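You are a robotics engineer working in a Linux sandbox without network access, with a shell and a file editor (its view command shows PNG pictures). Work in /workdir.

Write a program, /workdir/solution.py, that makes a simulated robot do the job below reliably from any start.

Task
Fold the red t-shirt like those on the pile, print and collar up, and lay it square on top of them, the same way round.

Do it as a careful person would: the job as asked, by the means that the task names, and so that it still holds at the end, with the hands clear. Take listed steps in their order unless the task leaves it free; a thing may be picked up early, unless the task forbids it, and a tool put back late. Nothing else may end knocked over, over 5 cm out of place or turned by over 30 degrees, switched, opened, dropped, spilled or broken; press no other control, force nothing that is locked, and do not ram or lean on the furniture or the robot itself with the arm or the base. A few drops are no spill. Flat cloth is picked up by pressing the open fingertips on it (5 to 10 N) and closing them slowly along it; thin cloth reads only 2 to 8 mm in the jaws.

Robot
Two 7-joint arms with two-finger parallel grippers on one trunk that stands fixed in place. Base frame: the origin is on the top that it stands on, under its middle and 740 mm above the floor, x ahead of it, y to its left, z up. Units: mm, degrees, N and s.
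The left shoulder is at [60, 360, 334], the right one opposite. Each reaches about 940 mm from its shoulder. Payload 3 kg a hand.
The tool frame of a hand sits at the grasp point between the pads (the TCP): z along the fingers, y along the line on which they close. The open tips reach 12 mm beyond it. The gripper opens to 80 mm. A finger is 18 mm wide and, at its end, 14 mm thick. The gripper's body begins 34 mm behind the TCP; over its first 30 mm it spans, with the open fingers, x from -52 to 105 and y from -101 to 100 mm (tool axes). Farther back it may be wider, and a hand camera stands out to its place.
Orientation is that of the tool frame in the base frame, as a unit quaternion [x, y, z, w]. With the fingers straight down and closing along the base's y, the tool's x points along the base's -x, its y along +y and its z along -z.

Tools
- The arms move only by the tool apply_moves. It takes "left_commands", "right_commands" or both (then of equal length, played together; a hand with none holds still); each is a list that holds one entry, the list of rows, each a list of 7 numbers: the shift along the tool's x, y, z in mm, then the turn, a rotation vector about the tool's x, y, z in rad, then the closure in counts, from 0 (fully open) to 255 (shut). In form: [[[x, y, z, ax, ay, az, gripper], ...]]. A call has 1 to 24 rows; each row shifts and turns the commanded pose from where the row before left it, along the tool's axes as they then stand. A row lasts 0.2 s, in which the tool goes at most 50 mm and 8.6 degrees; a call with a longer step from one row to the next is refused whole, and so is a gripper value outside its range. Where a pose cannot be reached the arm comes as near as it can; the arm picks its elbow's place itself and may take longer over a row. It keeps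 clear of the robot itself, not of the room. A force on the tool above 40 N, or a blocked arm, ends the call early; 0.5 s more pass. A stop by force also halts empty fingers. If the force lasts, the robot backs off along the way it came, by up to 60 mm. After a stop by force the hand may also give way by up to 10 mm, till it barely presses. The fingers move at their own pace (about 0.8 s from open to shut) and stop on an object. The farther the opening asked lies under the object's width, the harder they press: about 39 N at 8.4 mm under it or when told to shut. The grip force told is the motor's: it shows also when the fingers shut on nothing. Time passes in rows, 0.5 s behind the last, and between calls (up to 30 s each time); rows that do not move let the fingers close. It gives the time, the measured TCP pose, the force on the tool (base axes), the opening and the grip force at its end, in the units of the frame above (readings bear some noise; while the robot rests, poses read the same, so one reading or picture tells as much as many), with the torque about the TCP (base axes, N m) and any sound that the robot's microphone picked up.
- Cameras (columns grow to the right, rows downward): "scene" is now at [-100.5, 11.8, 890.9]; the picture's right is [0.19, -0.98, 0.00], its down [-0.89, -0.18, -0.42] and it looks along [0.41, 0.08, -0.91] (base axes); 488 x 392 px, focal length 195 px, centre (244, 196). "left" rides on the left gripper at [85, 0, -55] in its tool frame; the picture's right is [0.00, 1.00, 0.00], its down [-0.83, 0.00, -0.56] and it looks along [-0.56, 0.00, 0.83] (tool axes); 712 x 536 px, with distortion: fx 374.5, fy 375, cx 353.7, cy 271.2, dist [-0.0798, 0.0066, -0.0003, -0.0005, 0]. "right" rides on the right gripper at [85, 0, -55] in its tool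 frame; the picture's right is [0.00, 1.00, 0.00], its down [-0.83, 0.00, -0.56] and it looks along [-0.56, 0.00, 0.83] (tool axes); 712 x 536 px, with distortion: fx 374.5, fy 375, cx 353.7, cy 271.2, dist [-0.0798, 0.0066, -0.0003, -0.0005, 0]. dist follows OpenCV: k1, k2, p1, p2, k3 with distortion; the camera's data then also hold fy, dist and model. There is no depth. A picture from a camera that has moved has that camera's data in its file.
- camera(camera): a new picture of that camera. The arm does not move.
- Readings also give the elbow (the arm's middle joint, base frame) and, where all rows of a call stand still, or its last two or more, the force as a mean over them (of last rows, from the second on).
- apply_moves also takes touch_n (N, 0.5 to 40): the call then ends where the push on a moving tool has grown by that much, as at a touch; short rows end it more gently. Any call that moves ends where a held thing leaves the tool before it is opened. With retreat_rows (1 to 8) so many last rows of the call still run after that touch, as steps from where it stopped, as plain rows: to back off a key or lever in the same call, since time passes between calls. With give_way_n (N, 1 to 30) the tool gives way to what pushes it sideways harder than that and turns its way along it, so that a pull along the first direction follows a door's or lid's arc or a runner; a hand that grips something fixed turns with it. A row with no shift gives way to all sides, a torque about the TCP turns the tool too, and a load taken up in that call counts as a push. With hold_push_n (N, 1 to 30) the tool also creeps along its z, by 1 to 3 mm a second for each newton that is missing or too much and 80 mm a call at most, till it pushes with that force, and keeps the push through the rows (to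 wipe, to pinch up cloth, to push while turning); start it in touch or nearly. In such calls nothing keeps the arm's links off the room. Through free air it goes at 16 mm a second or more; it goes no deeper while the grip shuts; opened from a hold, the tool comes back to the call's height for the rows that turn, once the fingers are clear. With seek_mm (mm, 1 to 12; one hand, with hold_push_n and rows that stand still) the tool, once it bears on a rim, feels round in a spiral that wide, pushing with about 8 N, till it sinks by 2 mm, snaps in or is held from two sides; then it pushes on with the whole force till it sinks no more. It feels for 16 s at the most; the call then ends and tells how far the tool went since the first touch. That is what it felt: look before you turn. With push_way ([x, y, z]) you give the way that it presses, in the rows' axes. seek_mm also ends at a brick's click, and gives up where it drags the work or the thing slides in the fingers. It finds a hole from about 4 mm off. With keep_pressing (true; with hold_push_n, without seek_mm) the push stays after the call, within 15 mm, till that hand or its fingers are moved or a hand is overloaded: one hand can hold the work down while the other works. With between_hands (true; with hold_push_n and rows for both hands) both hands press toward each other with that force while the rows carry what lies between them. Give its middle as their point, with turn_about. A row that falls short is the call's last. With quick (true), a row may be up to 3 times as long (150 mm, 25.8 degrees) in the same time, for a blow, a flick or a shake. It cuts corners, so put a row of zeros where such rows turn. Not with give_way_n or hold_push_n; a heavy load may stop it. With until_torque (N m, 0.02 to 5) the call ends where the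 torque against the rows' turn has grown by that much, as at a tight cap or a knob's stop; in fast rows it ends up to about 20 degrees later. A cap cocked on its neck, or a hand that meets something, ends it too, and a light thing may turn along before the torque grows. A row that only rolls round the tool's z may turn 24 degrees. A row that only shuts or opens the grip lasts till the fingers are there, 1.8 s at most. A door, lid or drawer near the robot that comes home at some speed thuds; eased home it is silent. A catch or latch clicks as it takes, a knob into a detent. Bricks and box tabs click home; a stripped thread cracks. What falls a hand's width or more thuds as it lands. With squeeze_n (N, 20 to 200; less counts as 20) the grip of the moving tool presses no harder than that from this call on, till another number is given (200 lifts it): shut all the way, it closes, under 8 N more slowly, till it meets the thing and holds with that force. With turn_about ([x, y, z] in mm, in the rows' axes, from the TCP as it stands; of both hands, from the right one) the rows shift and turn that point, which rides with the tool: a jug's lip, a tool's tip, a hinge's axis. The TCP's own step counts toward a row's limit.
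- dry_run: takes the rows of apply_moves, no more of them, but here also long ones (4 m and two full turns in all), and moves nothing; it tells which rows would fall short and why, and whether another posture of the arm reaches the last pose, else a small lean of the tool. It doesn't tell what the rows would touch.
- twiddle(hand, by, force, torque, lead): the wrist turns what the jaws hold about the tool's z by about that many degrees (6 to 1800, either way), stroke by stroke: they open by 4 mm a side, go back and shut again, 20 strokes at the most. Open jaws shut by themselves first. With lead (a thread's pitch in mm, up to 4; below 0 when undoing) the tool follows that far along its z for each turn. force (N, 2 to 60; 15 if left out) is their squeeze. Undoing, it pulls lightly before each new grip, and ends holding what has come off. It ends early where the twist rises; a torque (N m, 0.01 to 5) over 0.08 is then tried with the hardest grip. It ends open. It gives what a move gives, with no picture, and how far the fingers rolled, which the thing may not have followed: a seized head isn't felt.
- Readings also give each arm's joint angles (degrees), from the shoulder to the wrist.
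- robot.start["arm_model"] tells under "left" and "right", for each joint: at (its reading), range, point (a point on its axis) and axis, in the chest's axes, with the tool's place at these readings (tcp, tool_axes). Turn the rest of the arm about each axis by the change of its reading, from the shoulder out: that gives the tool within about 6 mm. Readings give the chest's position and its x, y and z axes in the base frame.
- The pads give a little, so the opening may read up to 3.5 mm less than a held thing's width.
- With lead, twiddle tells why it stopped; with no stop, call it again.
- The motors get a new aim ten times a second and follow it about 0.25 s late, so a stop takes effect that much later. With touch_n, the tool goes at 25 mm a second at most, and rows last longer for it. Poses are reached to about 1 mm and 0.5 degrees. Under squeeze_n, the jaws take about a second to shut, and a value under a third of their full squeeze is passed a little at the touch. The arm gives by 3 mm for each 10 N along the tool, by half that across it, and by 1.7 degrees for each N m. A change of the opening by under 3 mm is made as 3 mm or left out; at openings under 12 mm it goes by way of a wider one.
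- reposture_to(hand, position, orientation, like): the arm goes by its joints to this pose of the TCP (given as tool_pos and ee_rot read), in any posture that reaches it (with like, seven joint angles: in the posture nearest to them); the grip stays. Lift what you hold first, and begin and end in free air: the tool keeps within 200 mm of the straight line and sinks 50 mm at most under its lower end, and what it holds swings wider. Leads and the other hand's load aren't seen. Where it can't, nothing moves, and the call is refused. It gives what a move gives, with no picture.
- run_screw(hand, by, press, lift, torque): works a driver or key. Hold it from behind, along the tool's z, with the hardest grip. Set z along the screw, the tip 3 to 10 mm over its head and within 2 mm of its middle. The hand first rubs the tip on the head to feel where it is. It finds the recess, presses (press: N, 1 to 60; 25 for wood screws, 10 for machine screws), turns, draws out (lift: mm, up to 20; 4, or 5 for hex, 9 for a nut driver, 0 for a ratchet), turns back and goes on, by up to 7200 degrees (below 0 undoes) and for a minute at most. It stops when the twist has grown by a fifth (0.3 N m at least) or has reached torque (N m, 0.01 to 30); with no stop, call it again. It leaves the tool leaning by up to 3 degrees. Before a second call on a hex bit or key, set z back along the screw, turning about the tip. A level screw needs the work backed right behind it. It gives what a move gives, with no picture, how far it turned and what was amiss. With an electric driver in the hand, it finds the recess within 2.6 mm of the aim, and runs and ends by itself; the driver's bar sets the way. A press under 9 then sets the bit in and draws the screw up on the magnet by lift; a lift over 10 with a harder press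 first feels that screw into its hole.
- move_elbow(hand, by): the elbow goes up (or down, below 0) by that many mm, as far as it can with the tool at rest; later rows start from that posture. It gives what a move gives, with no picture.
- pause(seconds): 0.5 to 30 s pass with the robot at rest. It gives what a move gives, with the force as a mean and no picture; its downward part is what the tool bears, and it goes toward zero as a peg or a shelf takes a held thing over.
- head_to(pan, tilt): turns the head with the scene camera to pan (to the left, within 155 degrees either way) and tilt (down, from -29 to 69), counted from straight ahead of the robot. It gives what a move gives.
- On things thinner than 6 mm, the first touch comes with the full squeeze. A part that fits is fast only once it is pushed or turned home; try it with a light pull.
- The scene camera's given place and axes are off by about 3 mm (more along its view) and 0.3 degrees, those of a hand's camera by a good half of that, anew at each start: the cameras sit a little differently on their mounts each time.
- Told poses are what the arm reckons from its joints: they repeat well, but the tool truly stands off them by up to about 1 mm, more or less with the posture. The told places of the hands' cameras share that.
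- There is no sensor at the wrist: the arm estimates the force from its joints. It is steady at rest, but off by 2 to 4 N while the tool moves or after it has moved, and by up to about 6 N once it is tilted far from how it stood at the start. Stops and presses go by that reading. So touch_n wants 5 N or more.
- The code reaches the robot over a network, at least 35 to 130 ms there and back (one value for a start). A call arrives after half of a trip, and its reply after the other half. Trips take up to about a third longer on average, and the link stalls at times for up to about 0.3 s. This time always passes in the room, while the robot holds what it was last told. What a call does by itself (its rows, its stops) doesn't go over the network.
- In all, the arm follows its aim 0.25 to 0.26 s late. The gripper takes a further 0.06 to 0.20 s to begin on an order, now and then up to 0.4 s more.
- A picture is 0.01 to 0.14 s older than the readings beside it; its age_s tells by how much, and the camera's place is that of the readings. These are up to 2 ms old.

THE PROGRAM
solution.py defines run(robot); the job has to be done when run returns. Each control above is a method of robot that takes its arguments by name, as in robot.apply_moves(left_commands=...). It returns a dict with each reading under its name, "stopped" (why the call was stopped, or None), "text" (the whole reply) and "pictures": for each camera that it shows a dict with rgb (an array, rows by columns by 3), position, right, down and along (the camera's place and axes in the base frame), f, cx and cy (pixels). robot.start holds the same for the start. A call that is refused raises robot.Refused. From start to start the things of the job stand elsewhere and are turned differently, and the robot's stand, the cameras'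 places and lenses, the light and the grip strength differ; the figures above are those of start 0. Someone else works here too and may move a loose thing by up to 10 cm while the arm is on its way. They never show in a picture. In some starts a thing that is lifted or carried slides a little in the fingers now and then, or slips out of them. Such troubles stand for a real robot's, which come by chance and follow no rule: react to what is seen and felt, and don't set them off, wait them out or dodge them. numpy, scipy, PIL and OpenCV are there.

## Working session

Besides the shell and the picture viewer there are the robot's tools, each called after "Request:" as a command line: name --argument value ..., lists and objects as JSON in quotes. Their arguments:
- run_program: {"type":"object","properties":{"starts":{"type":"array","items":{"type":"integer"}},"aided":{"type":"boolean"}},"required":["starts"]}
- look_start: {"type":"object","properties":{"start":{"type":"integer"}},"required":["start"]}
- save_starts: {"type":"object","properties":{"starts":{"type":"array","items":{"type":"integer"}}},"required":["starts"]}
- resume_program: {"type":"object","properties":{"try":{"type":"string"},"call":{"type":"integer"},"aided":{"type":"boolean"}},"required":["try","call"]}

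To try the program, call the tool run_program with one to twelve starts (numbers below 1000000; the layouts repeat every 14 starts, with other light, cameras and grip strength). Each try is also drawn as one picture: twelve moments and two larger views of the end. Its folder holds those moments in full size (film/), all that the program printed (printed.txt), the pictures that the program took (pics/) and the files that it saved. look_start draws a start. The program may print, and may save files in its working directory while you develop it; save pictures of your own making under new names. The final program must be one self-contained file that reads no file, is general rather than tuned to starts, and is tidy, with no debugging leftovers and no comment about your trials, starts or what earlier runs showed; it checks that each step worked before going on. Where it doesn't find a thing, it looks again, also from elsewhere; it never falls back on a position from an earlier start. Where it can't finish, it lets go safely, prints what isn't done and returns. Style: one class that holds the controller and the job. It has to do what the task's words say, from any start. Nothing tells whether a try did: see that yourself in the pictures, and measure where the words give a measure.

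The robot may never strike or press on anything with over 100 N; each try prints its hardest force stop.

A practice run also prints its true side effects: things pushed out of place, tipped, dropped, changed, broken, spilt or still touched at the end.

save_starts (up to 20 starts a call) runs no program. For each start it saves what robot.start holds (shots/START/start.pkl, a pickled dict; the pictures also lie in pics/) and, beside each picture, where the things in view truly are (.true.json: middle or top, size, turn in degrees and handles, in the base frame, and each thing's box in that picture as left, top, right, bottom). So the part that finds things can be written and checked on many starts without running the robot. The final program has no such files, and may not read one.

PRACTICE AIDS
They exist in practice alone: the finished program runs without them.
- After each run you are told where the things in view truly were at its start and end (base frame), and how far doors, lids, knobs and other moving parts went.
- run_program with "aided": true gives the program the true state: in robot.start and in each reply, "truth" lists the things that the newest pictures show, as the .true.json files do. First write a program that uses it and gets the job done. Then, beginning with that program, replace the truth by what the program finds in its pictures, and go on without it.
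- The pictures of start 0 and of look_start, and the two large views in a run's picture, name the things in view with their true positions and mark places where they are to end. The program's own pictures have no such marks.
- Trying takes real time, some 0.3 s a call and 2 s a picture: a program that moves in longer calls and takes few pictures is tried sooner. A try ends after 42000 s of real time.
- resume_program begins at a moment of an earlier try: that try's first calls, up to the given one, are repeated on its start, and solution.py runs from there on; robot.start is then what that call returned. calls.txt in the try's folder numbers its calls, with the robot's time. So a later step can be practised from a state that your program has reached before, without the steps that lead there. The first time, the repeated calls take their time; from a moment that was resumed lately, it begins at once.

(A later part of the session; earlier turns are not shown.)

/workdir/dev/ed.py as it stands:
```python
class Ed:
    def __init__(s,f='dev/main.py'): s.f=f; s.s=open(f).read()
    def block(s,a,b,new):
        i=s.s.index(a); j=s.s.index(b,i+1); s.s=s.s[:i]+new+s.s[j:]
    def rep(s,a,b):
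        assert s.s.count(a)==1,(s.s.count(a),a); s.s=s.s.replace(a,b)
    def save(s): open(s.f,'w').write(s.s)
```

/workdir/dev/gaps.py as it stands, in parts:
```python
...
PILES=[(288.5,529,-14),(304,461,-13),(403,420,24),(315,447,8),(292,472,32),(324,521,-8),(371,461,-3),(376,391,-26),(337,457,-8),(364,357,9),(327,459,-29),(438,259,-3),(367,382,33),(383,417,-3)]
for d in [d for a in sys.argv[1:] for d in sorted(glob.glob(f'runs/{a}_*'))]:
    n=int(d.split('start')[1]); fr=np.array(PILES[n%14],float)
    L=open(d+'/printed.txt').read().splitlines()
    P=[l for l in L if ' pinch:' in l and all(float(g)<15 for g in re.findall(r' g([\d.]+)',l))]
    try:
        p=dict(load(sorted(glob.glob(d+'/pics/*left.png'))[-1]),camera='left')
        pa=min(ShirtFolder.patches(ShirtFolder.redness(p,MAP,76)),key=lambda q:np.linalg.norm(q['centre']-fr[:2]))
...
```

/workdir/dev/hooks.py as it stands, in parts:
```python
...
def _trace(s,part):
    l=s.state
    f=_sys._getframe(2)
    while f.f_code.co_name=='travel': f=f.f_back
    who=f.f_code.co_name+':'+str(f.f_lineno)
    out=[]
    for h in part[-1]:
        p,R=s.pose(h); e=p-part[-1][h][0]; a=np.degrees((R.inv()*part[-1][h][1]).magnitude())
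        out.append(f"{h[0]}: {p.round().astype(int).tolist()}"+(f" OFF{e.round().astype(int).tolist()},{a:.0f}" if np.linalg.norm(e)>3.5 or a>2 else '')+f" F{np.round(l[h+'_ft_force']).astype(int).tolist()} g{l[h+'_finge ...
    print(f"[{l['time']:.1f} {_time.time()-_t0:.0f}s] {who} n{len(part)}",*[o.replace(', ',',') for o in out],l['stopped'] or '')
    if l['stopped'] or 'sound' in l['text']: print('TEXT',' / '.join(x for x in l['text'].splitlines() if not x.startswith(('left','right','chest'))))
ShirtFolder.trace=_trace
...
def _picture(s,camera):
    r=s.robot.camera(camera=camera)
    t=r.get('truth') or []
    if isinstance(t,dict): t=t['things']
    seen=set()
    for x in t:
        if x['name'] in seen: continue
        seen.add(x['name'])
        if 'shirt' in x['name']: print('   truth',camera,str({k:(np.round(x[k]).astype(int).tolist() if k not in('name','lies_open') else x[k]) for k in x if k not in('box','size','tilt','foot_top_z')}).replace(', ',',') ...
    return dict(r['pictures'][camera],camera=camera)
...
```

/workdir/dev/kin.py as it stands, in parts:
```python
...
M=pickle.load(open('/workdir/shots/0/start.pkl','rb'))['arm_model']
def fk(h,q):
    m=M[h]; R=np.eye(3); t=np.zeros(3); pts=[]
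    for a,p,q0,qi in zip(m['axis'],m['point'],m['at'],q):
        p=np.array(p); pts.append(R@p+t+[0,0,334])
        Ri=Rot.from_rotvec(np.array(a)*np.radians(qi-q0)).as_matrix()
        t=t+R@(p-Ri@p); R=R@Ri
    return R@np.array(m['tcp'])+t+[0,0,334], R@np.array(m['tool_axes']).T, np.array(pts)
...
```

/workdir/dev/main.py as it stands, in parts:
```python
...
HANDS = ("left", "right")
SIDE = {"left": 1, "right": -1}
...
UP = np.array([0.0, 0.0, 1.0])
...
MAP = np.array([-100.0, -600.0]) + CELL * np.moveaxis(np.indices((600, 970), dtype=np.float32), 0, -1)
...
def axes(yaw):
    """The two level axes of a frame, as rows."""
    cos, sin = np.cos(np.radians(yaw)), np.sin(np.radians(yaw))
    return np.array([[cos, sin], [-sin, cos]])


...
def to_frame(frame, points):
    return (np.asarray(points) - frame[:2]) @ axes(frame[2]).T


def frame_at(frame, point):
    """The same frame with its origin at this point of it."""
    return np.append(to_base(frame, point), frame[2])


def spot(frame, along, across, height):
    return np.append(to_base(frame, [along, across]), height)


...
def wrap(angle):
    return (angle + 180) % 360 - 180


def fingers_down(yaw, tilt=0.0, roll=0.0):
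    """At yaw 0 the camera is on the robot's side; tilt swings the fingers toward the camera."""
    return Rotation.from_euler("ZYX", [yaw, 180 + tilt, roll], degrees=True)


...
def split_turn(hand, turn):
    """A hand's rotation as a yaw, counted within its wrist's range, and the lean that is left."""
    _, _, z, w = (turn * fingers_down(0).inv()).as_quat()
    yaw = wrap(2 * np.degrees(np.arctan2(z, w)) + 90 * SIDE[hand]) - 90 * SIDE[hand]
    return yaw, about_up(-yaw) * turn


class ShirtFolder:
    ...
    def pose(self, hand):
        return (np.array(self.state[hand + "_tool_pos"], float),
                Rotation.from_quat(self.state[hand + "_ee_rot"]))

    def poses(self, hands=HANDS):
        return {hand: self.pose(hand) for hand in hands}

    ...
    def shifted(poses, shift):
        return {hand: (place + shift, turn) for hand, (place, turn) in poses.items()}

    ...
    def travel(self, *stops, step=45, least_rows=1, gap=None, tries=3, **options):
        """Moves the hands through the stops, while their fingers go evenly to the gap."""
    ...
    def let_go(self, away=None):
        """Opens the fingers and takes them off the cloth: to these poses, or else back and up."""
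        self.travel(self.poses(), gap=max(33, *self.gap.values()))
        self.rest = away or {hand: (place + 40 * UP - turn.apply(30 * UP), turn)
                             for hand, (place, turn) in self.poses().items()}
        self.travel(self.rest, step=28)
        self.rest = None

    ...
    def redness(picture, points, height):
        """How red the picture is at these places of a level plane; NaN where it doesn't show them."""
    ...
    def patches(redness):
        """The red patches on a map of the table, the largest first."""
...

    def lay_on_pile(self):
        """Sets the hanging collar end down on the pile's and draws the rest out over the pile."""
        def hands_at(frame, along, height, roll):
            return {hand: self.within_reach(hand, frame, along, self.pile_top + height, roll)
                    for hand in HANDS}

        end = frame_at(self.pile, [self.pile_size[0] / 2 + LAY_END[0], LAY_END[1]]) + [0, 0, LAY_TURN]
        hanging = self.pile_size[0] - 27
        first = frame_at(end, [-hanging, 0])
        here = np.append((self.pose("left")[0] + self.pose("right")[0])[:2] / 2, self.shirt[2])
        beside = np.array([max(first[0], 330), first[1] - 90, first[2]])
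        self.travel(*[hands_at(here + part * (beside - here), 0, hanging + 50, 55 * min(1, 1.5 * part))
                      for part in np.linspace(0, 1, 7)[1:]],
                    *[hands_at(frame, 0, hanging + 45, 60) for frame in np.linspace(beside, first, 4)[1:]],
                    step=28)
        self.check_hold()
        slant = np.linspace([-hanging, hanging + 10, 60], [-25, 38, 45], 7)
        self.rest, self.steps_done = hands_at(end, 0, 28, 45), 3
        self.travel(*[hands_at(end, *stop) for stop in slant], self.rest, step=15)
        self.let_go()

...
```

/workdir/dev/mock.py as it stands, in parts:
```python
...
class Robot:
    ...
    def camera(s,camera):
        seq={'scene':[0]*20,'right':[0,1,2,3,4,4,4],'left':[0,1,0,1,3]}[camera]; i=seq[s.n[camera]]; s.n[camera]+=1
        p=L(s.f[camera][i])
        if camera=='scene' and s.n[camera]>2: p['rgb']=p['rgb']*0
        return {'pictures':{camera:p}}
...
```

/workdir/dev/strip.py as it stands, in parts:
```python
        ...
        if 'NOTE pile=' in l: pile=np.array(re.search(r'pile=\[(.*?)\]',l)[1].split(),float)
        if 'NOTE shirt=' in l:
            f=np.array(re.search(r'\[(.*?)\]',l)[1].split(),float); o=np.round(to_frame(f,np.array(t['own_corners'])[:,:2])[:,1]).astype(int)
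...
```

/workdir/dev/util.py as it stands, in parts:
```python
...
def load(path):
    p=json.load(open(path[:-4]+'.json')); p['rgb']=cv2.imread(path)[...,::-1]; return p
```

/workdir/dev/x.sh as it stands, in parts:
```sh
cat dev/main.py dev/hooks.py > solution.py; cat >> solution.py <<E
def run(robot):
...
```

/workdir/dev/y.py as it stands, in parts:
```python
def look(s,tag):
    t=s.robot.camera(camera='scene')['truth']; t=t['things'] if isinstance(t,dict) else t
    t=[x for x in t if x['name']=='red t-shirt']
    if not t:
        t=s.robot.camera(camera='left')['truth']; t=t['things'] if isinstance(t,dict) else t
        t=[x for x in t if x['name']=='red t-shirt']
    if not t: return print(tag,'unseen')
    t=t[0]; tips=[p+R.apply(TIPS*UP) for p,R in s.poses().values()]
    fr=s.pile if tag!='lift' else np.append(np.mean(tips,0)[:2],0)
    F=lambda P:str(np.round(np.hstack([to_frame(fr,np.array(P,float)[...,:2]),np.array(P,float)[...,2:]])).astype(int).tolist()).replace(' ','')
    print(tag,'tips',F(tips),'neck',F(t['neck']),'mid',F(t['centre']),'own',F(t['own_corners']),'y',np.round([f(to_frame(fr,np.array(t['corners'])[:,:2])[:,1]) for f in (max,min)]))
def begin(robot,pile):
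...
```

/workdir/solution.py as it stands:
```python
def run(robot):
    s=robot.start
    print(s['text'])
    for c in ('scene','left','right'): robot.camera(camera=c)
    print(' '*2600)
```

```bash
cd /workdir && cat dev/kin.py dev/clear.py; cat dev/t_clear.py | head -40; for d in runs/026_* runs/037_*; do echo -n "${d:5} "; grep -E "pinch:[0-9]+ n5" $d/printed.txt | tail -1 | sed -E 's/.*n5 //; s/ F\[[^]]*\]//g'; done; grep -l leant runs/*/printed.txt
```

```text
import numpy as np, pickle
from scipy.spatial.transform import Rotation as Rot
from scipy.optimize import least_squares
M=pickle.load(open('/workdir/shots/0/start.pkl','rb'))['arm_model']
def fk(h,q):
    m=M[h]; R=np.eye(3); t=np.zeros(3); pts=[]
    for a,p,q0,qi in zip(m['axis'],m['point'],m['at'],q):
        p=np.array(p); pts.append(R@p+t+[0,0,334])
        Ri=Rot.from_rotvec(np.array(a)*np.radians(qi-q0)).as_matrix()
        t=t+R@(p-Ri@p); R=R@Ri
    return R@np.array(m['tcp'])+t+[0,0,334], R@np.array(m['tool_axes']).T, np.array(pts)
def ik(h,p,R,q0=None,j3=0):
    m=M[h]
    if q0 is None:
        sg=1 if h=='left' else -1
        az=np.degrees(np.arctan2(p[1]-360*sg,p[0]-60)); y=R.apply([0,1,0]); yaw=np.degrees(np.arctan2(-y[0],y[1]))
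        j1=-sg*az; j7=(sg*yaw+j1+225)%360-225
        q0=[j1,10,0,130,0,40,j7]
    def f(q):
        t,Q,_=fk(h,q); return np.r_[t-p,300*(Rot.from_matrix(Q)*R.inv()).as_rotvec(),0.3*(q[2]-j3)]
    r=least_squares(f,q0); return r.x, fk(h,r.x)[2]
import sys; sys.path.insert(0,'dev')
import main as M
from main import *
PILES=[(288,529,-14),(304,461,-13),(403,420,24),(315,447,8),(292,472,32),(324,521,-8),(371,461,-3),(376,391,-26),(337,457,-8),(364,357,9),(327,459,-29),(438,259,-3),(367,382,33),(383,417,-3)]
def face(x,ym): return np.array([[x,y,z] for y in np.linspace(-ym,ym,21) for z in np.linspace(-100,-47,7)])
for ac,ca in ((33,29),(33,26),(30,26),(30,28)):
  M.GRIP_ACROSS,M.CARRY_SPLAY=ac,ca; out=[]
  for n in (0,2,4,5,6,12):
    s=object.__new__(ShirtFolder); s.pile=np.array(PILES[n],float); s.pile_top=55; end=frame_at(s.pile,[100,2]); best=[1e9,1e9]
    for a,h,r in list(np.linspace([-195,205,60],[-25,38,45],7))+[(0,28,45)]:
        P={hd:s.within_reach(hd,end,a,55+h,r) for hd in HANDS}
        for k,ym in enumerate((100,35)):
          for A,B in(HANDS,HANDS[::-1]):
            q=P[B][1].inv().apply(P[A][0]+P[A][1].apply(np.vstack([face(-52,ym),face(-30,100)]))-P[B][0])
            for x,y in((-52,ym),(-30,100)):
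              d=np.stack([x-q[:,0],np.abs(q[:,1])-y,np.abs(q[:,2]+73.5)-26.5],1); d=np.linalg.norm(np.maximum(d,0),axis=1)+np.minimum(d.max(1),0)
              best[k]=min(best[k],d.min())
    out.append(f"L{n}:{best[0]:.0f}/{best[1]:.0f}")
  print(ac,ca,*out)

P.update(across=48)
def run(robot):
    s=ShirtFolder(robot); s.trace=lambda part: None
    fr=np.array([355.,-80,0])
    def at(h,ac,t): return {hand:s.side_by_side(hand,fr,0,h,0,t,across=ac) for hand in HANDS}
    s.travel({"left":(np.array([430,220,260.]),fingers_down(-180)),"right":s.over_shirt(-80)})
    s.travel({hand:s.side_by_side(hand,fr,60,190,0,20,across=150) for hand in HANDS})
    for t in (18,20,22,24,28):
        s.travel(at(70,60,t),gap=6)
        for ac in range(48,18,-2):
            t0=s.state['time']
            try: s.travel(at(70,ac,t),at(50,ac,t),at(70,ac,t),step=20)
            except RuntimeError as e: print(t,ac,e); break
            got=(s.pose('left')[0]+s.pose('left')[1].apply([0,0,12])-s.pose('right')[0]-s.pose('right')[1].apply([0,0,12]))[1]/2
            print(t,ac,round(got,1),round(s.state['time']-t0,1),np.round(s.state['left_ft_force']),end=' | ')
            if got>ac+1.5 or np.linalg.norm(s.state['left_ft_force'])>8: break
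        print()
    s.travel({hand:s.side_by_side(hand,fr,60,190,0,20,across=150) for hand in HANDS},gap=48)
    fr=np.array([480.,-330,0])
    for t in (20,23,26,29):
        s.travel({'right':s.side_by_side('right',fr,0,40,0,t,across=1)})
        try: s.travel({'right':s.side_by_side('right',fr,0,-2,0,t,across=1)},step=2,touch_n=7)
        except RuntimeError as e: pass
        p,R=s.pose('right'); print('tilt',t,'tips',(p+R.apply([0,0,12])).round(1),s.state['right_ft_force'],s.state['right_ft_torque'],s.state['stopped'])
    s.travel({'right':s.side_by_side('right',fr,0,140,0,t,across=1)})
026_start184 l: [353,-54,19] g7.8 j[15,39,41,139,42,-12,-88] ex287 | r: [352,-119,19] g6.7 j[39,20,3,148,108,18,-154] ex204 | 
026_start186 l: [357,-52,20] g7.0 j[15,39,41,138,43,-11,-90] ex286 | r: [356,-120,19] g7.7 j[32,21,10,148,107,15,-155] ex214 | 
026_start191 l: [360,-54,20] g7.8 j[16,39,40,138,44,-10,-90] ex284 | r: [359,-123,19] g7.0 j[38,21,4,148,108,16,-154] ex206 | 
026_start193 l: [358,-56,19] g6.5 j[15,40,40,138,42,-11,-89] ex286 | r: [356,-124,19] g6.5 j[30,21,10,148,108,15,-156] ex215 | 
026_start194 l: [356,-50,19] g7.0 j[17,38,38,139,40,-10,-86] ex280 | r: [356,-121,19] g7.7 j[38,21,4,148,106,16,-153] ex205 | 
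026_start195 l: [355,-50,19] g6.4 j[14,39,40,140,36,-12,-84] ex287 | r: [354,-118,19] g6.7 j[31,21,11,148,108,15,-156] ex214 | 
026_start200 l: [357,-51,19] g7.0 j[17,38,39,138,44,-11,-88] ex280 | r: [358,-122,19] g7.3 j[37,21,5,148,105,16,-153] ex207 | 
026_start207 l: [359,-48,19] g6.8 j[16,38,38,139,38,-9,-84] ex280 | r: [358,-119,20] g6.5 j[38,21,4,148,106,16,-152] ex205 | 
026_start209 l: [354,-54,20] g4.4 j[18,38,38,138,43,-9,-88] ex276 | r: [353,-126,19] g6.0 j[40,20,1,149,106,17,-153] ex201 | 
026_start214 l: [355,-48,18] g6.3 j[13,40,42,139,43,-13,-89] ex290 | r: [356,-114,19] g6.2 j[38,21,4,148,106,17,-154] ex207 | 
026_start221 l: [356,-49,19] g6.5 j[14,39,41,140,40,-11,-87] ex286 | r: [355,-114,19] g6.8 j[33,21,9,147,110,15,-156] ex213 | 
026_start223 l: [356,-49,20] g7.2 j[14,39,42,139,42,-11,-89] ex289 | r: [355,-116,19] g6.6 j[40,21,3,148,108,17,-154] ex203 | 
037_start0 l: [356,-43,18] g6.4 j[14,39,41,140,44,-12,-89] ex286 | r: [357,-119,19] g6.4 j[30,21,12,148,104,14,-153] ex217 | 
037_start1 l: [358,-46,19] g6.8 j[15,38,40,139,44,-11,-89] ex283 | r: [359,-124,19] g6.4 j[38,21,3,148,104,17,-153] ex207 | 
037_start2 l: [356,-41,19] g6.8 j[14,38,40,140,40,-12,-86] ex285 | r: [354,-118,20] g8.0 j[29,21,13,148,106,13,-154] ex217 | 
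037_start3 l: [357,-52,19] g6.7 j[18,38,39,138,45,-10,-91] ex279 | r: [355,-130,19] g7.4 j[30,21,10,149,108,14,-155] ex214 | 
037_start5 l: [356,-45,19] g7.8 j[16,38,39,139,43,-10,-89] ex279 | r: [354,-123,19] g6.7 j[40,20,2,149,108,17,-153] ex202 | 
037_start6 l: [350,-48,18] g5.7 j[17,38,40,139,47,-11,-92] ex279 | r: [351,-125,18] g6.2 j[40,20,2,149,108,17,-154] ex201 | 
037_start7 l: [355,-44,18] g6.8 j[16,38,40,139,44,-11,-89] ex281 | r: [355,-121,19] g6.1 j[41,20,1,148,106,17,-152] ex201 | 
037_start8 l: [355,-49,19] g6.6 j[16,38,40,139,43,-10,-89] ex282 | r: [354,-126,18] g7.0 j[29,21,11,148,106,14,-155] ex216 | 
037_start9 l: [360,-46,19] g5.9 j[16,38,39,138,44,-10,-90] ex281 | r: [359,-124,19] g6.6 j[38,21,2,148,105,17,-153] ex205 | 
runs/003_start13/printed.txt
runs/022_start158/printed.txt
runs/053_start5606/printed.txt
runs/054_start5606/printed.txt
```

```bash
cd /workdir && python3 - <<'E'
import cv2,glob,numpy as np
ims=[]
for f in [sorted(glob.glob('runs/053_start5606/pics/*scene.png'))[-1], sorted(glob.glob('runs/049_start5611/film/*.png'))[-1], sorted(glob.glob('runs/051_start2801/film/*.png'))[-1]]:
    im=cv2.imread(f); print(im.shape)
    ims.append(cv2.resize(im[30:300,110:390],None,fx=2,fy=2,interpolation=cv2.INTER_CUBIC))
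cv2.imwrite('/tmp/v.png',np.hstack(ims))
E
```

```text
(392, 488, 3)
(400, 640, 3)
(400, 640, 3)
```

View /tmp/v.png

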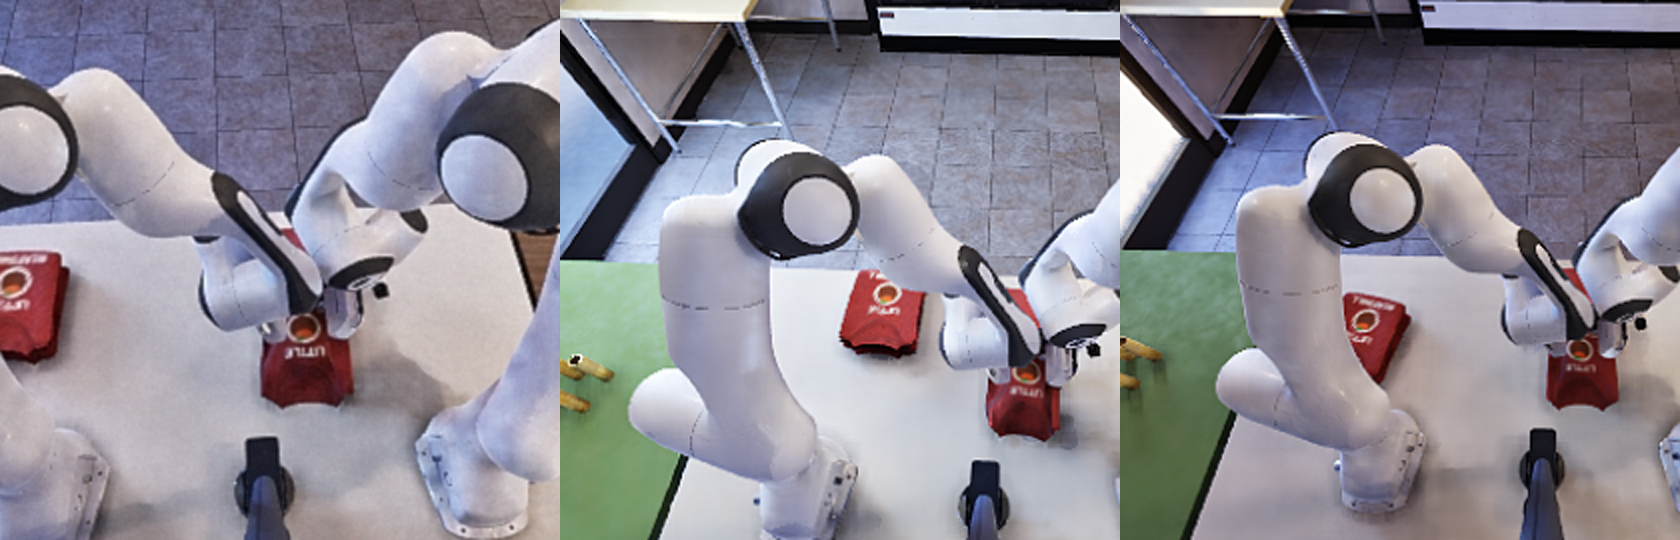

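```bash
cd /workdir && python3 - <<'E'
import sys; sys.path.insert(0,'dev')
from ed import Ed
e=Ed('dev/hooks.py')
e.rep("if l['stopped'] or 'sound' in l['text']: print('TEXT',' / '.join(x for x in l['text'].splitlines() if not x.startswith(('left','right','chest'))))",
"extra=[x for x in l['text'].splitlines() if not x.startswith(('left','right','chest','time','head'))]\n    if extra: print('TEXT',who,' / '.join(extra))")
e.save()
E
cat dev/main.py dev/hooks.py > solution.py; cat >> solution.py <<'E'
def run(robot):
    s=ShirtFolder(robot); s.gap={h:48 for h in HANDS}
    P={h:(np.append(p[:2],18.05),R) for h,(p,R) in s.poses().items()}
    s.travel(s.shifted(P,40*UP))
    for h,o in (HANDS,HANDS[::-1]):
        s.travel({o:(P[o][0]+[0,60*SIDE[o],40],P[o][1]),h:(P[h][0]+40*UP,P[h][1])})
        s.travel(*[s.shifted({h:P[h]},k*UP) for k in (35,20,10,5,3,2,1,0)])
        s.travel(s.poses([h]),least_rows=2,hold_push_n=7); print(h,s.pose(h)[0])
        s.travel(s.shifted({h:P[h]},40*UP))
    s.travel(s.shifted(P,40*UP))
    for k in (20,12,8,5,3,0): s.travel(s.shifted(P,k*UP)); print(k,s.pose('left')[0],s.pose('right')[0])
    print(' '*2600)
E
python3 - <<'E'
import sys,glob,re; sys.path.insert(0,'/workdir/dev')
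from kin import *
np.set_printoptions(precision=0,suppress=True,linewidth=200)
print(M['left']['range'])
def show(t,a,b):
    A=fk('left',a)[2];B=fk('right',b)[2]
    print(t,A[5],A[6],B[5],B[6],'w-w %.0f w-f %.0f'%(np.linalg.norm(A[5]-B[5]),np.linalg.norm(A[5]-B[6])))
show('5606',[17.5, 38.6, 39.7, 137.6, 48.2, -10.4, -92.4],[38.2, 19.5, 2.6, 149.7, 106.2, 16.7, -153.9])
for d in sorted(glob.glob('/workdir/runs/026_*')+glob.glob('/workdir/runs/037_*')):
    l=[l for l in open(d+'/printed.txt') if re.search(r'pinch:\d+ n5',l)][-1]
    show(d[-8:],*[eval(x) for x in re.findall(r' j(\[.*?\])',l)])
E
```

```text
[[-164.0, 164.0], [-99.0, 99.0], [-164.0, 164.0], [6.0, 174.0], [-164.0, 164.0], [-33.0, 179.0], [-209.0, 119.0]]
5606 [266.  26. 210.] [354. -14. 110.] [ 314. -140.  243.] [ 353. -171.  114.] w-w 176 w-f 236
start184 [266.  35. 208.] [355. -12. 113.] [ 317. -128.  244.] [ 356. -154.  114.] w-w 175 w-f 230
start186 [271.  31. 210.] [360. -15. 114.] [ 315. -128.  240.] [ 352. -157.  110.] w-w 168 w-f 229
start191 [270.  32. 208.] [357. -13. 109.] [ 316. -129.  239.] [ 354. -160.  109.] w-w 170 w-f 232
start193 [274.  36. 202.] [361.  -9. 105.] [ 323. -137.  240.] [ 358. -168.  110.] w-w 184 w-f 240
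start194 [271.  40. 205.] [359.  -8. 109.] [ 316. -129.  239.] [ 356. -160.  110.] w-w 178 w-f 237
start195 [271.  47. 203.] [360.  -6. 110.] [ 315. -128.  241.] [ 351. -157.  110.] w-w 184 w-f 238
start200 [271.  32. 210.] [362. -12. 114.] [ 315. -129.  239.] [ 356. -159.  110.] w-w 169 w-f 231
start207 [277.  44. 205.] [363.  -7. 109.] [ 316. -129.  239.] [ 356. -160.  110.] w-w 180 w-f 238
start209 [271.  32. 207.] [357. -14. 109.] [ 316. -137.  242.] [ 357. -168.  113.] w-w 178 w-f 238
start214 [271.  39. 206.] [360.  -4. 110.] [ 316. -129.  239.] [ 355. -158.  109.] w-w 177 w-f 235
start221 [267.  43. 206.] [353.  -6. 109.] [ 320. -124.  243.] [ 356. -154.  112.] w-w 179 w-f 236
start223 [267.  35. 211.] [354. -13. 114.] [ 312. -125.  238.] [ 350. -154.  109.] w-w 168 w-f 230
7_start0 [267.  43. 206.] [355.   2. 108.] [ 315. -127.  241.] [ 355. -157.  112.] w-w 181 w-f 238
7_start1 [273.  39. 210.] [363.  -3. 113.] [ 320. -134.  238.] [ 361. -163.  109.] w-w 181 w-f 242
7_start2 [274.  47. 208.] [364.   0. 114.] [ 315. -127.  241.] [ 353. -159.  112.] w-w 182 w-f 240
7_start3 [266.  28. 210.] [353. -16. 112.] [ 318. -141.  237.] [ 352. -176.  108.] w-w 179 w-f 244
7_start5 [272.  39. 208.] [360.  -4. 110.] [ 312. -132.  242.] [ 351. -163.  112.] w-w 180 w-f 237
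7_start6 [262.  32. 210.] [350.  -9. 111.] [ 312. -132.  242.] [ 351. -163.  112.] w-w 174 w-f 236
7_start7 [267.  35. 210.] [356.  -9. 113.] [ 317. -128.  244.] [ 360. -157.  116.] w-w 174 w-f 234
7_start8 [267.  35. 210.] [354. -11. 113.] [ 323. -137.  241.] [ 360. -169.  111.] w-w 183 w-f 245
7_start9 [277.  35. 210.] [366.  -7. 113.] [ 324. -138.  238.] [ 364. -169.  109.] w-w 182 w-f 244
```

Request:
resume_program --try "046_start5606" --call 61

```text
start 5606: the program ran to its end; ended at 122 s after 16 calls; force stops 0; side effects: kids tee is still touched; picture: runs/056_start5606/film.png
truly, at the start (base frame, mm): red t-shirt middle [314.0, 23.0, 2.0], its own corners (two of the hem, then the upper outer ends) [[549.0, -139.0, 2.0], [542.0, 194.0, 2.0], [194.0, 273.0, 3.0], [205.0, -232.0, 3.0]], the middle of its top edge [111.0, 19.0, 2.0], 100% lying open; folded red t-shirt middle [371.0, 461.0, 52.0], turned 87.0 degrees; folded red t-shirt middle [367.0, 469.0, 31.0], turned 88.0 degrees; folded red t-shirt middle [362.0, 465.0, 10.0], turned 86.0 degrees
truly, at the end (base frame, mm): red t-shirt middle [330.0, -105.0, 9.0], its own corners (two of the hem, then the upper outer ends) [[560.0, -117.0, 2.0], [545.0, -89.0, 2.0], [222.0, -104.0, 16.0], [229.0, -122.0, 8.0]], the middle of its top edge [138.0, -97.0, 2.0], 50% lying open
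```

```bash
cd /workdir && grep -v -E '^\s*$' runs/056_*/printed.txt | cut -c1-230
```

```text
[105.2 20s] run:746 n1 l: [353,-53,58] F[-1,2,-2] g48.1 j[19,29,38,140,50,-4,-89] ex242 | r: [353,-133,54] OFF[-1,-1,-4],0 F[2,-2,-1] g48.1 j[38,12,4,154,96,16,-142] ex174 | 
[107.0 22s] run:748 n2 r: [354,-190,58] F[2,-2,-2] g48.1 j[33,8,0,159,93,19,-148] ex168 | l: [354,-54,58] F[-2,1,0] g48.1 j[20,29,38,140,49,-4,-89] ex242 | 
[109.1 31s] run:749 n8 l: [354,-53,18] F[-2,1,0] g48.1 j[18,38,40,138,47,-10,-91] ex279 | 
[110.1 39s] run:750 n2 l: [355,-55,17] F[-3,3,10] g48.1 j[18,39,39,138,47,-11,-91] ex280 | 
left [354.8 -54.7  17. ]
[110.9 43s] run:751 n1 l: [353,-53,55] OFF[-1,1,-3],0 F[-1,2,-2] g48.1 j[19,30,39,140,48,-5,-88] ex246 | 
[112.8 44s] run:748 n2 l: [354,6,59] F[0,1,-1] g48.1 j[1,29,50,148,46,-8,-94] ex260 | r: [354,-133,58] F[1,-2,-2] g48.1 j[37,11,4,154,95,16,-142] ex171 | 
[115.0 56s] run:749 n8 r: [355,-132,21] F[0,-2,9] g48.1 j[38,20,3,149,108,16,-155] ex203 | 
[116.0 65s] run:750 n2 r: [355,-132,21] F[0,-1,8] g47.7 j[38,20,3,149,107,16,-155] ex203 | 
right [ 355.1 -131.6   21.3]
[116.8 70s] run:751 n1 r: [353,-132,55] F[0,-2,-4] g48.1 j[37,12,5,154,95,16,-142] ex174 | 
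[117.7 71s] run:752 n2 l: [354,-53,58] F[-2,2,0] g48.1 j[19,29,38,141,46,-4,-86] ex243 | r: [354,-132,59] F[0,-2,-2] g48.1 j[37,12,5,154,95,16,-142] ex171 | 
[118.5 73s] run:753 n1 l: [353,-53,38] F[0,1,-2] g48.1 j[18,34,40,140,45,-8,-88] ex264 | r: [355,-131,38] F[0,0,-1] g48.1 j[37,16,5,152,100,16,-148] ex190 | 
20 [353.  -53.3  37.9] [ 354.7 -131.2   38.3]
[119.3 77s] run:753 n1 l: [354,-53,30] F[-1,2,-1] g48.1 j[17,36,40,139,45,-9,-88] ex271 | r: [354,-132,30] F[1,-1,-2] g48.1 j[37,18,4,151,104,16,-152] ex197 | 
12 [354.3 -53.2  29.9] [ 354.4 -132.1   29.6]
[120.0 82s] run:753 n1 l: [354,-53,26] F[-1,2,-1] g48.1 j[18,37,39,139,44,-10,-88] ex272 | r: [354,-132,27] F[1,-2,-1] g48.1 j[37,18,4,150,104,16,-151] ex199 | 
8 [354.1 -52.6  25.6] [ 354.4 -131.8   26.7]
[120.8 89s] run:753 n1 l: [353,-54,24] F[-1,2,-1] g48.1 j[17,38,40,139,44,-10,-88] ex277 | r: [354,-132,23] F[1,-2,2] g48.1 j[37,19,4,150,107,16,-154] ex202 | 
5 [352.7 -53.5  23.6] [ 354.2 -131.8   23.2]
[121.6 98s] run:753 n1 l: [355,-54,21] F[-1,2,0] g48.1 j[18,38,38,138,44,-10,-88] ex275 | r: [354,-132,22] F[1,-2,6] g48.1 j[37,19,4,150,106,16,-154] ex203 | 
3 [354.8 -53.6  21. ] [ 353.9 -132.    22.4]
[122.4 107s] run:753 n1 l: [354,-54,18] F[-2,2,-2] g48.1 j[17,39,40,138,44,-12,-88] ex282 | r: [355,-132,21] F[-2,-2,13] g47.7 j[37,20,4,149,107,16,-155] ex204 | 
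0 [353.7 -53.6  18.3] [ 354.6 -131.7   21.3]
```

```bash
cd /workdir && cat > dev/slv.py <<'E'
import sys,glob,re,ast; sys.path.insert(0,'dev')
from util import *
from main import *
PILES=[(288.5,529,-14),(304,461,-13),(403,420,24),(315,447,8),(292,472,32),(324,521,-8),(371,461,-3),(376,391,-26),(337,457,-8),(364,357,9),(327,459,-29),(438,259,-3),(367,382,33),(383,417,-3)]
for d in [d for a in sys.argv[1:] for d in sorted(glob.glob(f'runs/{a}_*'),key=lambda d:int(d.split('start')[1]))]:
    n=int(d.split('start')[1]); fr=np.array(PILES[n%14],float)
    L=open(d+'/printed.txt').read().splitlines(); out={}; t=None
    for l in L:
        if l.startswith('   truth right') and "'red t-shirt'" in l: t=ast.literal_eval(l[l.index('{'):])
        if l.startswith('  NOTE shirt=') and t:
            f=np.array(l[l.index('[')+1:l.index(']')].split(),float); o=np.array(t['own_corners'],float); q=to_frame(f,o[:,:2]); m=to_frame(f,t['centre'][:2])[1]
            if t['lies_open']<.6: out[2]=f"hem {q[0,1]:3.0f} {q[1,1]:3.0f} Lslv {q[2,1]:3.0f}/{o[2,2]:2.0f} Rslv {q[3,1]:3.0f}/{o[3,2]:2.0f} mid {m:3.0f} top {t['top_z']}"
            elif t['lies_open']<.9: out[1]=f"hem {q[0,1]:3.0f} Rslv {q[3,1]:3.0f}/{o[3,2]:.0f}"
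    P=[l for l in L if ' pinch:' in l and l.startswith('[') and all(float(g)<15 for g in re.findall(r' g([\d.]+)',l))]
    res=''
    if any('lay_on_pile' in l for l in L):
        p=dict(load(sorted(glob.glob(d+'/pics/*left.png'))[-1]),camera='left')
        pa=min(ShirtFolder.patches(ShirtFolder.redness(p,MAP,76)),key=lambda q:np.linalg.norm(q['centre']-fr[:2]))
        a,c=to_frame(fr,pa['outline']).T; res=f'-> {c.max():.0f} {c.min():.0f} w{np.ptp(c):.0f}'
    print(d[5:].replace('start',''),out.get(1),'|',out.get(2),'|','/'.join(re.findall(r' g([\d.]+)',P[-1])) if P else '',res)
E
python3 dev/slv.py 024 026 037
```

```text
024_168 hem -26 Rslv  51/4 | hem -16  27 Lslv -27/ 5 Rslv  65/ 1 mid   1 top 25 | 6.6/7.0 -> 91 -99 w190
024_169 hem -27 Rslv  58/1 | hem -21  17 Lslv -37/ 4 Rslv  66/ 1 mid   0 top 25 | 6.2/6.5 -> 92 -101 w193
024_170 hem -27 Rslv  40/4 | hem -18  20 Lslv -41/ 5 Rslv  57/ 1 mid   0 top 23 | 6.3/6.6 -> 92 -99 w191
024_171 hem -26 Rslv  41/8 | hem -22  27 Lslv -49/ 5 Rslv  56/ 1 mid  -1 top 23 | 6.2/7.2 -> 91 -104 w195
024_172 hem -29 Rslv  41/11 | hem -22  28 Lslv -51/ 5 Rslv  55/ 3 mid  -0 top 26 | 6.4/6.8 -> 88 -97 w185
024_173 hem -31 Rslv  54/1 | hem -26  28 Lslv -46/ 5 Rslv  64/ 1 mid  -3 top 23 | 7.1/7.4 -> 83 -100 w183
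024_174 hem -25 Rslv  27/1 | hem -18  16 Lslv -33/ 5 Rslv  41/ 1 mid  -0 top 24 | 8.7/7.2 -> 83 -101 w184
024_176 hem -25 Rslv  42/7 | hem -18  17 Lslv -39/ 5 Rslv  61/ 1 mid   1 top 23 | 4.3/7.2 -> 94 -104 w198
024_177 hem -23 Rslv  59/1 | hem -17  16 Lslv -61/ 6 Rslv -11/13 mid  -1 top 22 | 6.9/7.2 -> 91 -104 w196
024_178 hem -28 Rslv  45/7 | hem -18  33 Lslv -52/ 5 Rslv  56/ 1 mid  -1 top 25 | 6.0/7.3 -> 92 -104 w196
024_179 hem -25 Rslv  52/1 | hem -20  18 Lslv -50/ 5 Rslv  11/12 mid  -0 top 24 | 6.5/6.5 -> 107 -105 w212
024_180 hem -24 Rslv  54/1 | hem  -9   1 Lslv -41/ 4 Rslv  66/ 1 mid  -1 top 22 | 6.5/7.0 -> 94 -106 w200
026_184 hem -24 Rslv  48/1 | hem -16  31 Lslv -28/ 5 Rslv  63/ 1 mid   3 top 23 | 7.8/6.7 -> 106 -103 w209
026_186 hem -27 Rslv  42/8 | hem -16  25 Lslv -36/ 5 Rslv  60/ 1 mid   1 top 25 | 7.0/7.7 -> 99 -103 w202
026_191 hem -25 Rslv  42/10 | hem -21  17 Lslv -36/ 5 Rslv  64/ 1 mid   0 top 24 | 7.8/7.0 -> 100 -88 w189
026_193 hem -23 Rslv  50/1 | hem -16  18 Lslv -42/ 5 Rslv  66/ 1 mid   2 top 23 | 6.5/6.5 -> 99 -93 w192
026_194 hem -25 Rslv  48/8 | hem -19  26 Lslv -48/ 5 Rslv  68/ 1 mid   0 top 26 | 7.0/7.7 -> 102 -86 w188
026_195 hem -27 Rslv  58/1 | hem -20  27 Lslv -48/ 5 Rslv  70/ 1 mid   1 top 24 | 6.4/6.7 -> 88 -102 w190
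026_200 hem -28 Rslv  45/8 | hem -18  33 Lslv -57/ 5 Rslv  65/ 1 mid   1 top 26 | 7.0/7.3 -> 103 -102 w205
026_207 hem -26 Rslv  27/1 | hem -26  34 Lslv -44/ 4 Rslv  35/ 1 mid  -2 top 25 | 6.8/6.5 -> 86 -94 w180
026_209 hem -25 Rslv  61/1 | hem -20  26 Lslv -51/ 5 Rslv  73/ 1 mid   1 top 24 | 4.4/6.0 -> 105 -88 w193
026_214 hem -26 Rslv  50/8 | hem -22  29 Lslv -46/ 5 Rslv  58/ 1 mid  -2 top 25 | 6.3/6.2 -> 108 -86 w194
026_221 hem -25 Rslv  58/1 | hem -17  22 Lslv -57/ 5 Rslv  58/ 1 mid  -1 top 22 | 6.5/6.8 -> 84 -112 w195
026_223 hem -29 Rslv  57/1 | hem -15  27 Lslv -29/ 5 Rslv  70/ 1 mid   1 top 24 | 7.2/6.6 -> 92 -98 w190
037_0 hem -46 Rslv  36/7 | hem -36  21 Lslv -40/ 5 Rslv  57/ 1 mid   1 top 25 | 6.4/6.4 -> 91 -102 w193
037_1 hem -26 Rslv  59/1 | hem -13  22 Lslv -53/ 5 Rslv  67/ 1 mid   1 top 25 | 6.8/6.4 -> 84 -104 w188
037_2 hem -29 Rslv  59/1 | hem -24  27 Lslv -44/ 5 Rslv  65/ 1 mid  -3 top 23 | 6.8/8.0 -> 112 -78 w189
037_3 hem -23 Rslv  40/6 | hem -16  36 Lslv -50/ 5 Rslv  64/ 1 mid   4 top 25 | 6.7/7.4 -> 102 -92 w194
037_5 hem -24 Rslv  41/10 | hem -20  23 Lslv -54/ 5 Rslv  63/ 1 mid  -1 top 23 | 7.8/6.7 -> 99 -94 w194
037_6 hem -29 Rslv  40/8 | hem -16  14 Lslv -50/ 5 Rslv  63/ 1 mid  -1 top 22 | 5.7/6.2 -> 102 -97 w199
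037_7 hem -28 Rslv  61/1 | hem -32  23 Lslv -57/ 5 Rslv  28/14 mid  -3 top 25 | 6.8/6.1 -> 96 -102 w198
037_8 hem -26 Rslv  34/13 | hem -19  31 Lslv -37/ 5 Rslv  62/ 2 mid   1 top 23 | 6.6/7.0 -> 96 -95 w191
037_9 hem -23 Rslv  60/1 | hem -16   8 Lslv -41/ 4 Rslv  69/ 1 mid  -0 top 24 | 5.9/6.6 -> 92 -103 w195
```

```bash
cd /workdir && sed -n 38,46p runs/046_start5606/calls.txt | tr '\n' ';'; cat > dev/z.py <<'E'

def bench(robot,path,look=False,step=20):
    s=ShirtFolder(robot); s.gap={h:0 for h in HANDS}; side=1
    ShirtFolder.trace=lambda *a:None
    P=s.poses(); yaw=np.mean([wrap(split_turn(h,P[h][1])[0]-180) for h in HANDS])
    base={h:np.append(P[h][0][:2]+18*axes(yaw)[1],yaw) for h in HANDS}
    fr=frame_at(base['right'],[25,-85])
    def hands_at(inward,height,sr=0,hr=0):
        return {h:(spot(base[h],0,-inward,height),fingers_down(yaw+180,0,-roll)) for h,roll in zip(HANDS,(sr,hr))}
    def see(tag):
        for c in ('scene','left','right'):
            t=robot.camera(camera=c)['truth']; t=t['things'] if isinstance(t,dict) else t
            t=[x for x in t if x['name']=='red t-shirt']
            if t: break
        t=t[0]; F=lambda P:str(np.round(np.hstack([to_frame(fr,np.array(P,float)[...,:2]),np.array(P,float)[...,2:]])).astype(int).tolist()).replace(' ','')
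        print(tag,'own',F(t['own_corners']),'neck',F(t['neck']),'mid',F(t['centre']),'y',np.round([f(to_frame(fr,np.array(t['corners'])[:,:2])[:,1]) for f in (max,min)]))
    see('start')
    if look:
        for p in path: s.travel(hands_at(*p),step=step); see(p)
    else: s.travel(*[hands_at(*p) for p in path],step=step); see('crest')
    s.travel(hands_at(88,90,8,30),hands_at(28,42,10,30),hands_at(0,24,10,18),step=20)
    s.let_go(hands_at(0,80)); see('end')
E
cat dev/main.py dev/z.py > solution.py; echo "def run(robot): bench(robot,[(46,52),(75,90),(95,108),(115,126),(138,147),(161,169)],True)" >> solution.py
```

```text
38 63.4 s reposture_to;39 63.4 s camera;40 66.4 s apply_moves;41 66.4 s camera;42 68.7 s apply_moves;43 69.7 s apply_moves;44 71.3 s apply_moves;45 74.2 s apply_moves;46 77.5 s apply_moves;
```

Request:
resume_program --try "046_start5606" --call 44 --aided true

```text
start 5606: the program ran to its end; ended at 84 s after 17 calls; force stops 0; side effects: none; picture: runs/057_start5606/film.png
truly, at the start (base frame, mm): red t-shirt middle [314.0, 23.0, 2.0], its own corners (two of the hem, then the upper outer ends) [[549.0, -139.0, 2.0], [542.0, 194.0, 2.0], [194.0, 273.0, 3.0], [205.0, -232.0, 3.0]], the middle of its top edge [111.0, 19.0, 2.0], 100% lying open; folded red t-shirt middle [371.0, 461.0, 52.0], turned 87.0 degrees; folded red t-shirt middle [367.0, 469.0, 31.0], turned 88.0 degrees; folded red t-shirt middle [362.0, 465.0, 10.0], turned 86.0 degrees
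truly, at the end (base frame, mm): red t-shirt middle [330.0, -102.0, 10.0], its own corners (two of the hem, then the upper outer ends) [[564.0, -116.0, 2.0], [548.0, -87.0, 2.0], [218.0, -87.0, 17.0], [230.0, -106.0, 9.0]], the middle of its top edge [136.0, -94.0, 2.0], 50% lying open
start own [[0,-22,2],[-2,131,8],[-354,218,3],[-342,64,1]] neck [-432,-2,2] mid [-232,25,5] y [218. -85.]
(46, 52) own [[-3,-24,2],[-6,104,13],[-354,184,2],[-342,53,17]] neck [-433,-6,2] mid [-233,12,8] y [184. -88.]
(75, 90) own [[-3,-23,2],[-8,49,16],[-353,126,2],[-342,19,50]] neck [-434,-8,4] mid [-234,-6,20] y [126. -89.]
(95, 108) own [[-3,-23,2],[-7,10,25],[-355,96,1],[-344,-1,63]] neck [-434,-18,19] mid [-234,-18,27] y [ 96. -91.]
(115, 126) own [[-4,-22,2],[-10,-21,41],[-356,57,1],[-336,-19,46]] neck [-433,-36,36] mid [-235,-32,36] y [ 57. -90.]
(138, 147) own [[-5,-22,2],[-11,-32,64],[-355,28,5],[-338,-37,24]] neck [-432,-58,58] mid [-234,-46,47] y [ 28. -92.]
(161, 169) own [[-6,-22,2],[-15,-85,83],[-352,-15,23],[-341,-38,19]] neck [-432,-79,79] mid [-238,-65,57] y [   7. -103.]
end own [[-5,-21,2],[-20,9,2],[-350,15,17],[-339,-4,9]] neck [-432,10,2] mid [-239,-2,10] y [ 96. -83.]
```

```bash
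cd /workdir && cat dev/main.py dev/z.py > solution.py; echo "def run(robot): bench(robot,[(18,45),(30,80),(55,115),(85,145),(120,163),(161,169)],True)" >> solution.py
```

```text
(no output)
```

Request:
resume_program --try "046_start5606" --call 44 --aided true

```text
start 5606: the program ran to its end; ended at 84 s after 17 calls; force stops 0; side effects: none; picture: runs/058_start5606/film.png
truly, at the start (base frame, mm): red t-shirt middle [314.0, 23.0, 2.0], its own corners (two of the hem, then the upper outer ends) [[549.0, -139.0, 2.0], [542.0, 194.0, 2.0], [194.0, 273.0, 3.0], [205.0, -232.0, 3.0]], the middle of its top edge [111.0, 19.0, 2.0], 100% lying open; folded red t-shirt middle [371.0, 461.0, 52.0], turned 87.0 degrees; folded red t-shirt middle [367.0, 469.0, 31.0], turned 88.0 degrees; folded red t-shirt middle [362.0, 465.0, 10.0], turned 86.0 degrees
truly, at the end (base frame, mm): red t-shirt middle [330.0, -95.0, 9.0], its own corners (two of the hem, then the upper outer ends) [[567.0, -101.0, 2.0], [546.0, -85.0, 2.0], [215.0, -115.0, 5.0], [224.0, -10.0, 1.0]], the middle of its top edge [139.0, -95.0, 2.0], 48% lying open
start own [[0,-22,2],[-2,131,8],[-354,218,3],[-342,64,1]] neck [-432,-2,2] mid [-232,25,5] y [218. -85.]
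(18, 45) own [[-1,-23,2],[-5,130,12],[-352,215,2],[-342,65,1]] neck [-432,0,3] mid [-232,24,7] y [215. -86.]
(30, 80) own [[-2,-21,2],[-8,87,9],[-351,176,2],[-342,66,1]] neck [-432,-2,18] mid [-233,15,17] y [176. -84.]
(55, 115) own [[-3,-20,2],[-10,59,34],[-356,126,1],[-342,66,1]] neck [-432,-12,37] mid [-234,2,29] y [126. -80.]
(85, 145) own [[-4,-20,2],[-18,13,60],[-353,80,4],[-342,65,3]] neck [-432,-28,59] mid [-237,-14,43] y [ 80. -79.]
(120, 163) own [[-4,-20,2],[-20,-16,79],[-351,3,7],[-342,66,2]] neck [-431,-51,74] mid [-237,-36,52] y [ 66. -79.]
(161, 169) own [[-4,-20,2],[-22,-54,86],[-353,-37,9],[-342,66,2]] neck [-430,-76,78] mid [-238,-60,55] y [  66. -102.]
end own [[-2,-6,2],[-22,11,2],[-354,-13,5],[-343,92,1]] neck [-429,8,2] mid [-238,5,9] y [ 96. -77.]
```

```bash
cd /workdir && sed -i 's|out\[2\]=f"hem {q\[0,1\]:3.0f} {q\[1,1\]:3.0f} Lslv|out[2]=f"hem {q[0,1]:3.0f} {q[1,1]:3.0f} d{q[1,0]-q[0,0]:3.0f} Lslv|' dev/slv.py && python3 dev/slv.py 024 026 037 | awk -F'|' '{split($1,a," "); print a[1],$2,$3}' | sed -E 's/ +/ /g; s/ mid.*top [0-9]+//'
```

```text
024_168 hem -16 27 d -1 Lslv -27/ 5 Rslv 65/ 1 6.6/7.0 -> 91 -99 w190
024_169 hem -21 17 d -2 Lslv -37/ 4 Rslv 66/ 1 6.2/6.5 -> 92 -101 w193
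024_170 hem -18 20 d -2 Lslv -41/ 5 Rslv 57/ 1 6.3/6.6 -> 92 -99 w191
024_171 hem -22 27 d -2 Lslv -49/ 5 Rslv 56/ 1 6.2/7.2 -> 91 -104 w195
024_172 hem -22 28 d -6 Lslv -51/ 5 Rslv 55/ 3 6.4/6.8 -> 88 -97 w185
024_173 hem -26 28 d -1 Lslv -46/ 5 Rslv 64/ 1 7.1/7.4 -> 83 -100 w183
024_174 hem -18 16 d 0 Lslv -33/ 5 Rslv 41/ 1 8.7/7.2 -> 83 -101 w184
024_176 hem -18 17 d -0 Lslv -39/ 5 Rslv 61/ 1 4.3/7.2 -> 94 -104 w198
024_177 hem -17 16 d -2 Lslv -61/ 6 Rslv -11/13 6.9/7.2 -> 91 -104 w196
024_178 hem -18 33 d -4 Lslv -52/ 5 Rslv 56/ 1 6.0/7.3 -> 92 -104 w196
024_179 hem -20 18 d 1 Lslv -50/ 5 Rslv 11/12 6.5/6.5 -> 107 -105 w212
024_180 hem -9 1 d -7 Lslv -41/ 4 Rslv 66/ 1 6.5/7.0 -> 94 -106 w200
026_184 hem -16 31 d 1 Lslv -28/ 5 Rslv 63/ 1 7.8/6.7 -> 106 -103 w209
026_186 hem -16 25 d -1 Lslv -36/ 5 Rslv 60/ 1 7.0/7.7 -> 99 -103 w202
026_191 hem -21 17 d -3 Lslv -36/ 5 Rslv 64/ 1 7.8/7.0 -> 100 -88 w189
026_193 hem -16 18 d 1 Lslv -42/ 5 Rslv 66/ 1 6.5/6.5 -> 99 -93 w192
026_194 hem -19 26 d -1 Lslv -48/ 5 Rslv 68/ 1 7.0/7.7 -> 102 -86 w188
026_195 hem -20 27 d 2 Lslv -48/ 5 Rslv 70/ 1 6.4/6.7 -> 88 -102 w190
026_200 hem -18 33 d -1 Lslv -57/ 5 Rslv 65/ 1 7.0/7.3 -> 103 -102 w205
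026_207 hem -26 34 d -6 Lslv -44/ 4 Rslv 35/ 1 6.8/6.5 -> 86 -94 w180
026_209 hem -20 26 d -4 Lslv -51/ 5 Rslv 73/ 1 4.4/6.0 -> 105 -88 w193
026_214 hem -22 29 d -5 Lslv -46/ 5 Rslv 58/ 1 6.3/6.2 -> 108 -86 w194
026_221 hem -17 22 d -3 Lslv -57/ 5 Rslv 58/ 1 6.5/6.8 -> 84 -112 w195
026_223 hem -15 27 d 3 Lslv -29/ 5 Rslv 70/ 1 7.2/6.6 -> 92 -98 w190
037_0 hem -36 21 d 0 Lslv -40/ 5 Rslv 57/ 1 6.4/6.4 -> 91 -102 w193
037_1 hem -13 22 d -3 Lslv -53/ 5 Rslv 67/ 1 6.8/6.4 -> 84 -104 w188
037_2 hem -24 27 d -1 Lslv -44/ 5 Rslv 65/ 1 6.8/8.0 -> 112 -78 w189
037_3 hem -16 36 d -2 Lslv -50/ 5 Rslv 64/ 1 6.7/7.4 -> 102 -92 w194
037_5 hem -20 23 d -5 Lslv -54/ 5 Rslv 63/ 1 7.8/6.7 -> 99 -94 w194
037_6 hem -16 14 d -1 Lslv -50/ 5 Rslv 63/ 1 5.7/6.2 -> 102 -97 w199
037_7 hem -32 23 d 4 Lslv -57/ 5 Rslv 28/14 6.8/6.1 -> 96 -102 w198
037_8 hem -19 31 d 1 Lslv -37/ 5 Rslv 62/ 2 6.6/7.0 -> 96 -95 w191
037_9 hem -16 8 d -6 Lslv -41/ 4 Rslv 69/ 1 5.9/6.6 -> 92 -103 w195
```

```bash
cd /workdir && python3 - <<'E'
import cv2,glob,numpy as np
rows=[]
for r in ('057','058'):
    fs=sorted(glob.glob(f'runs/{r}_start5606/pics/*scene.png'))[-7:]
    rows.append(np.hstack([cv2.resize(cv2.imread(f)[150:270,220:310],None,fx=2.5,fy=2.5,interpolation=cv2.INTER_CUBIC) for f in fs]))
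cv2.imwrite('/tmp/v.png',np.vstack(rows))
E
```

```text
(no output)
```

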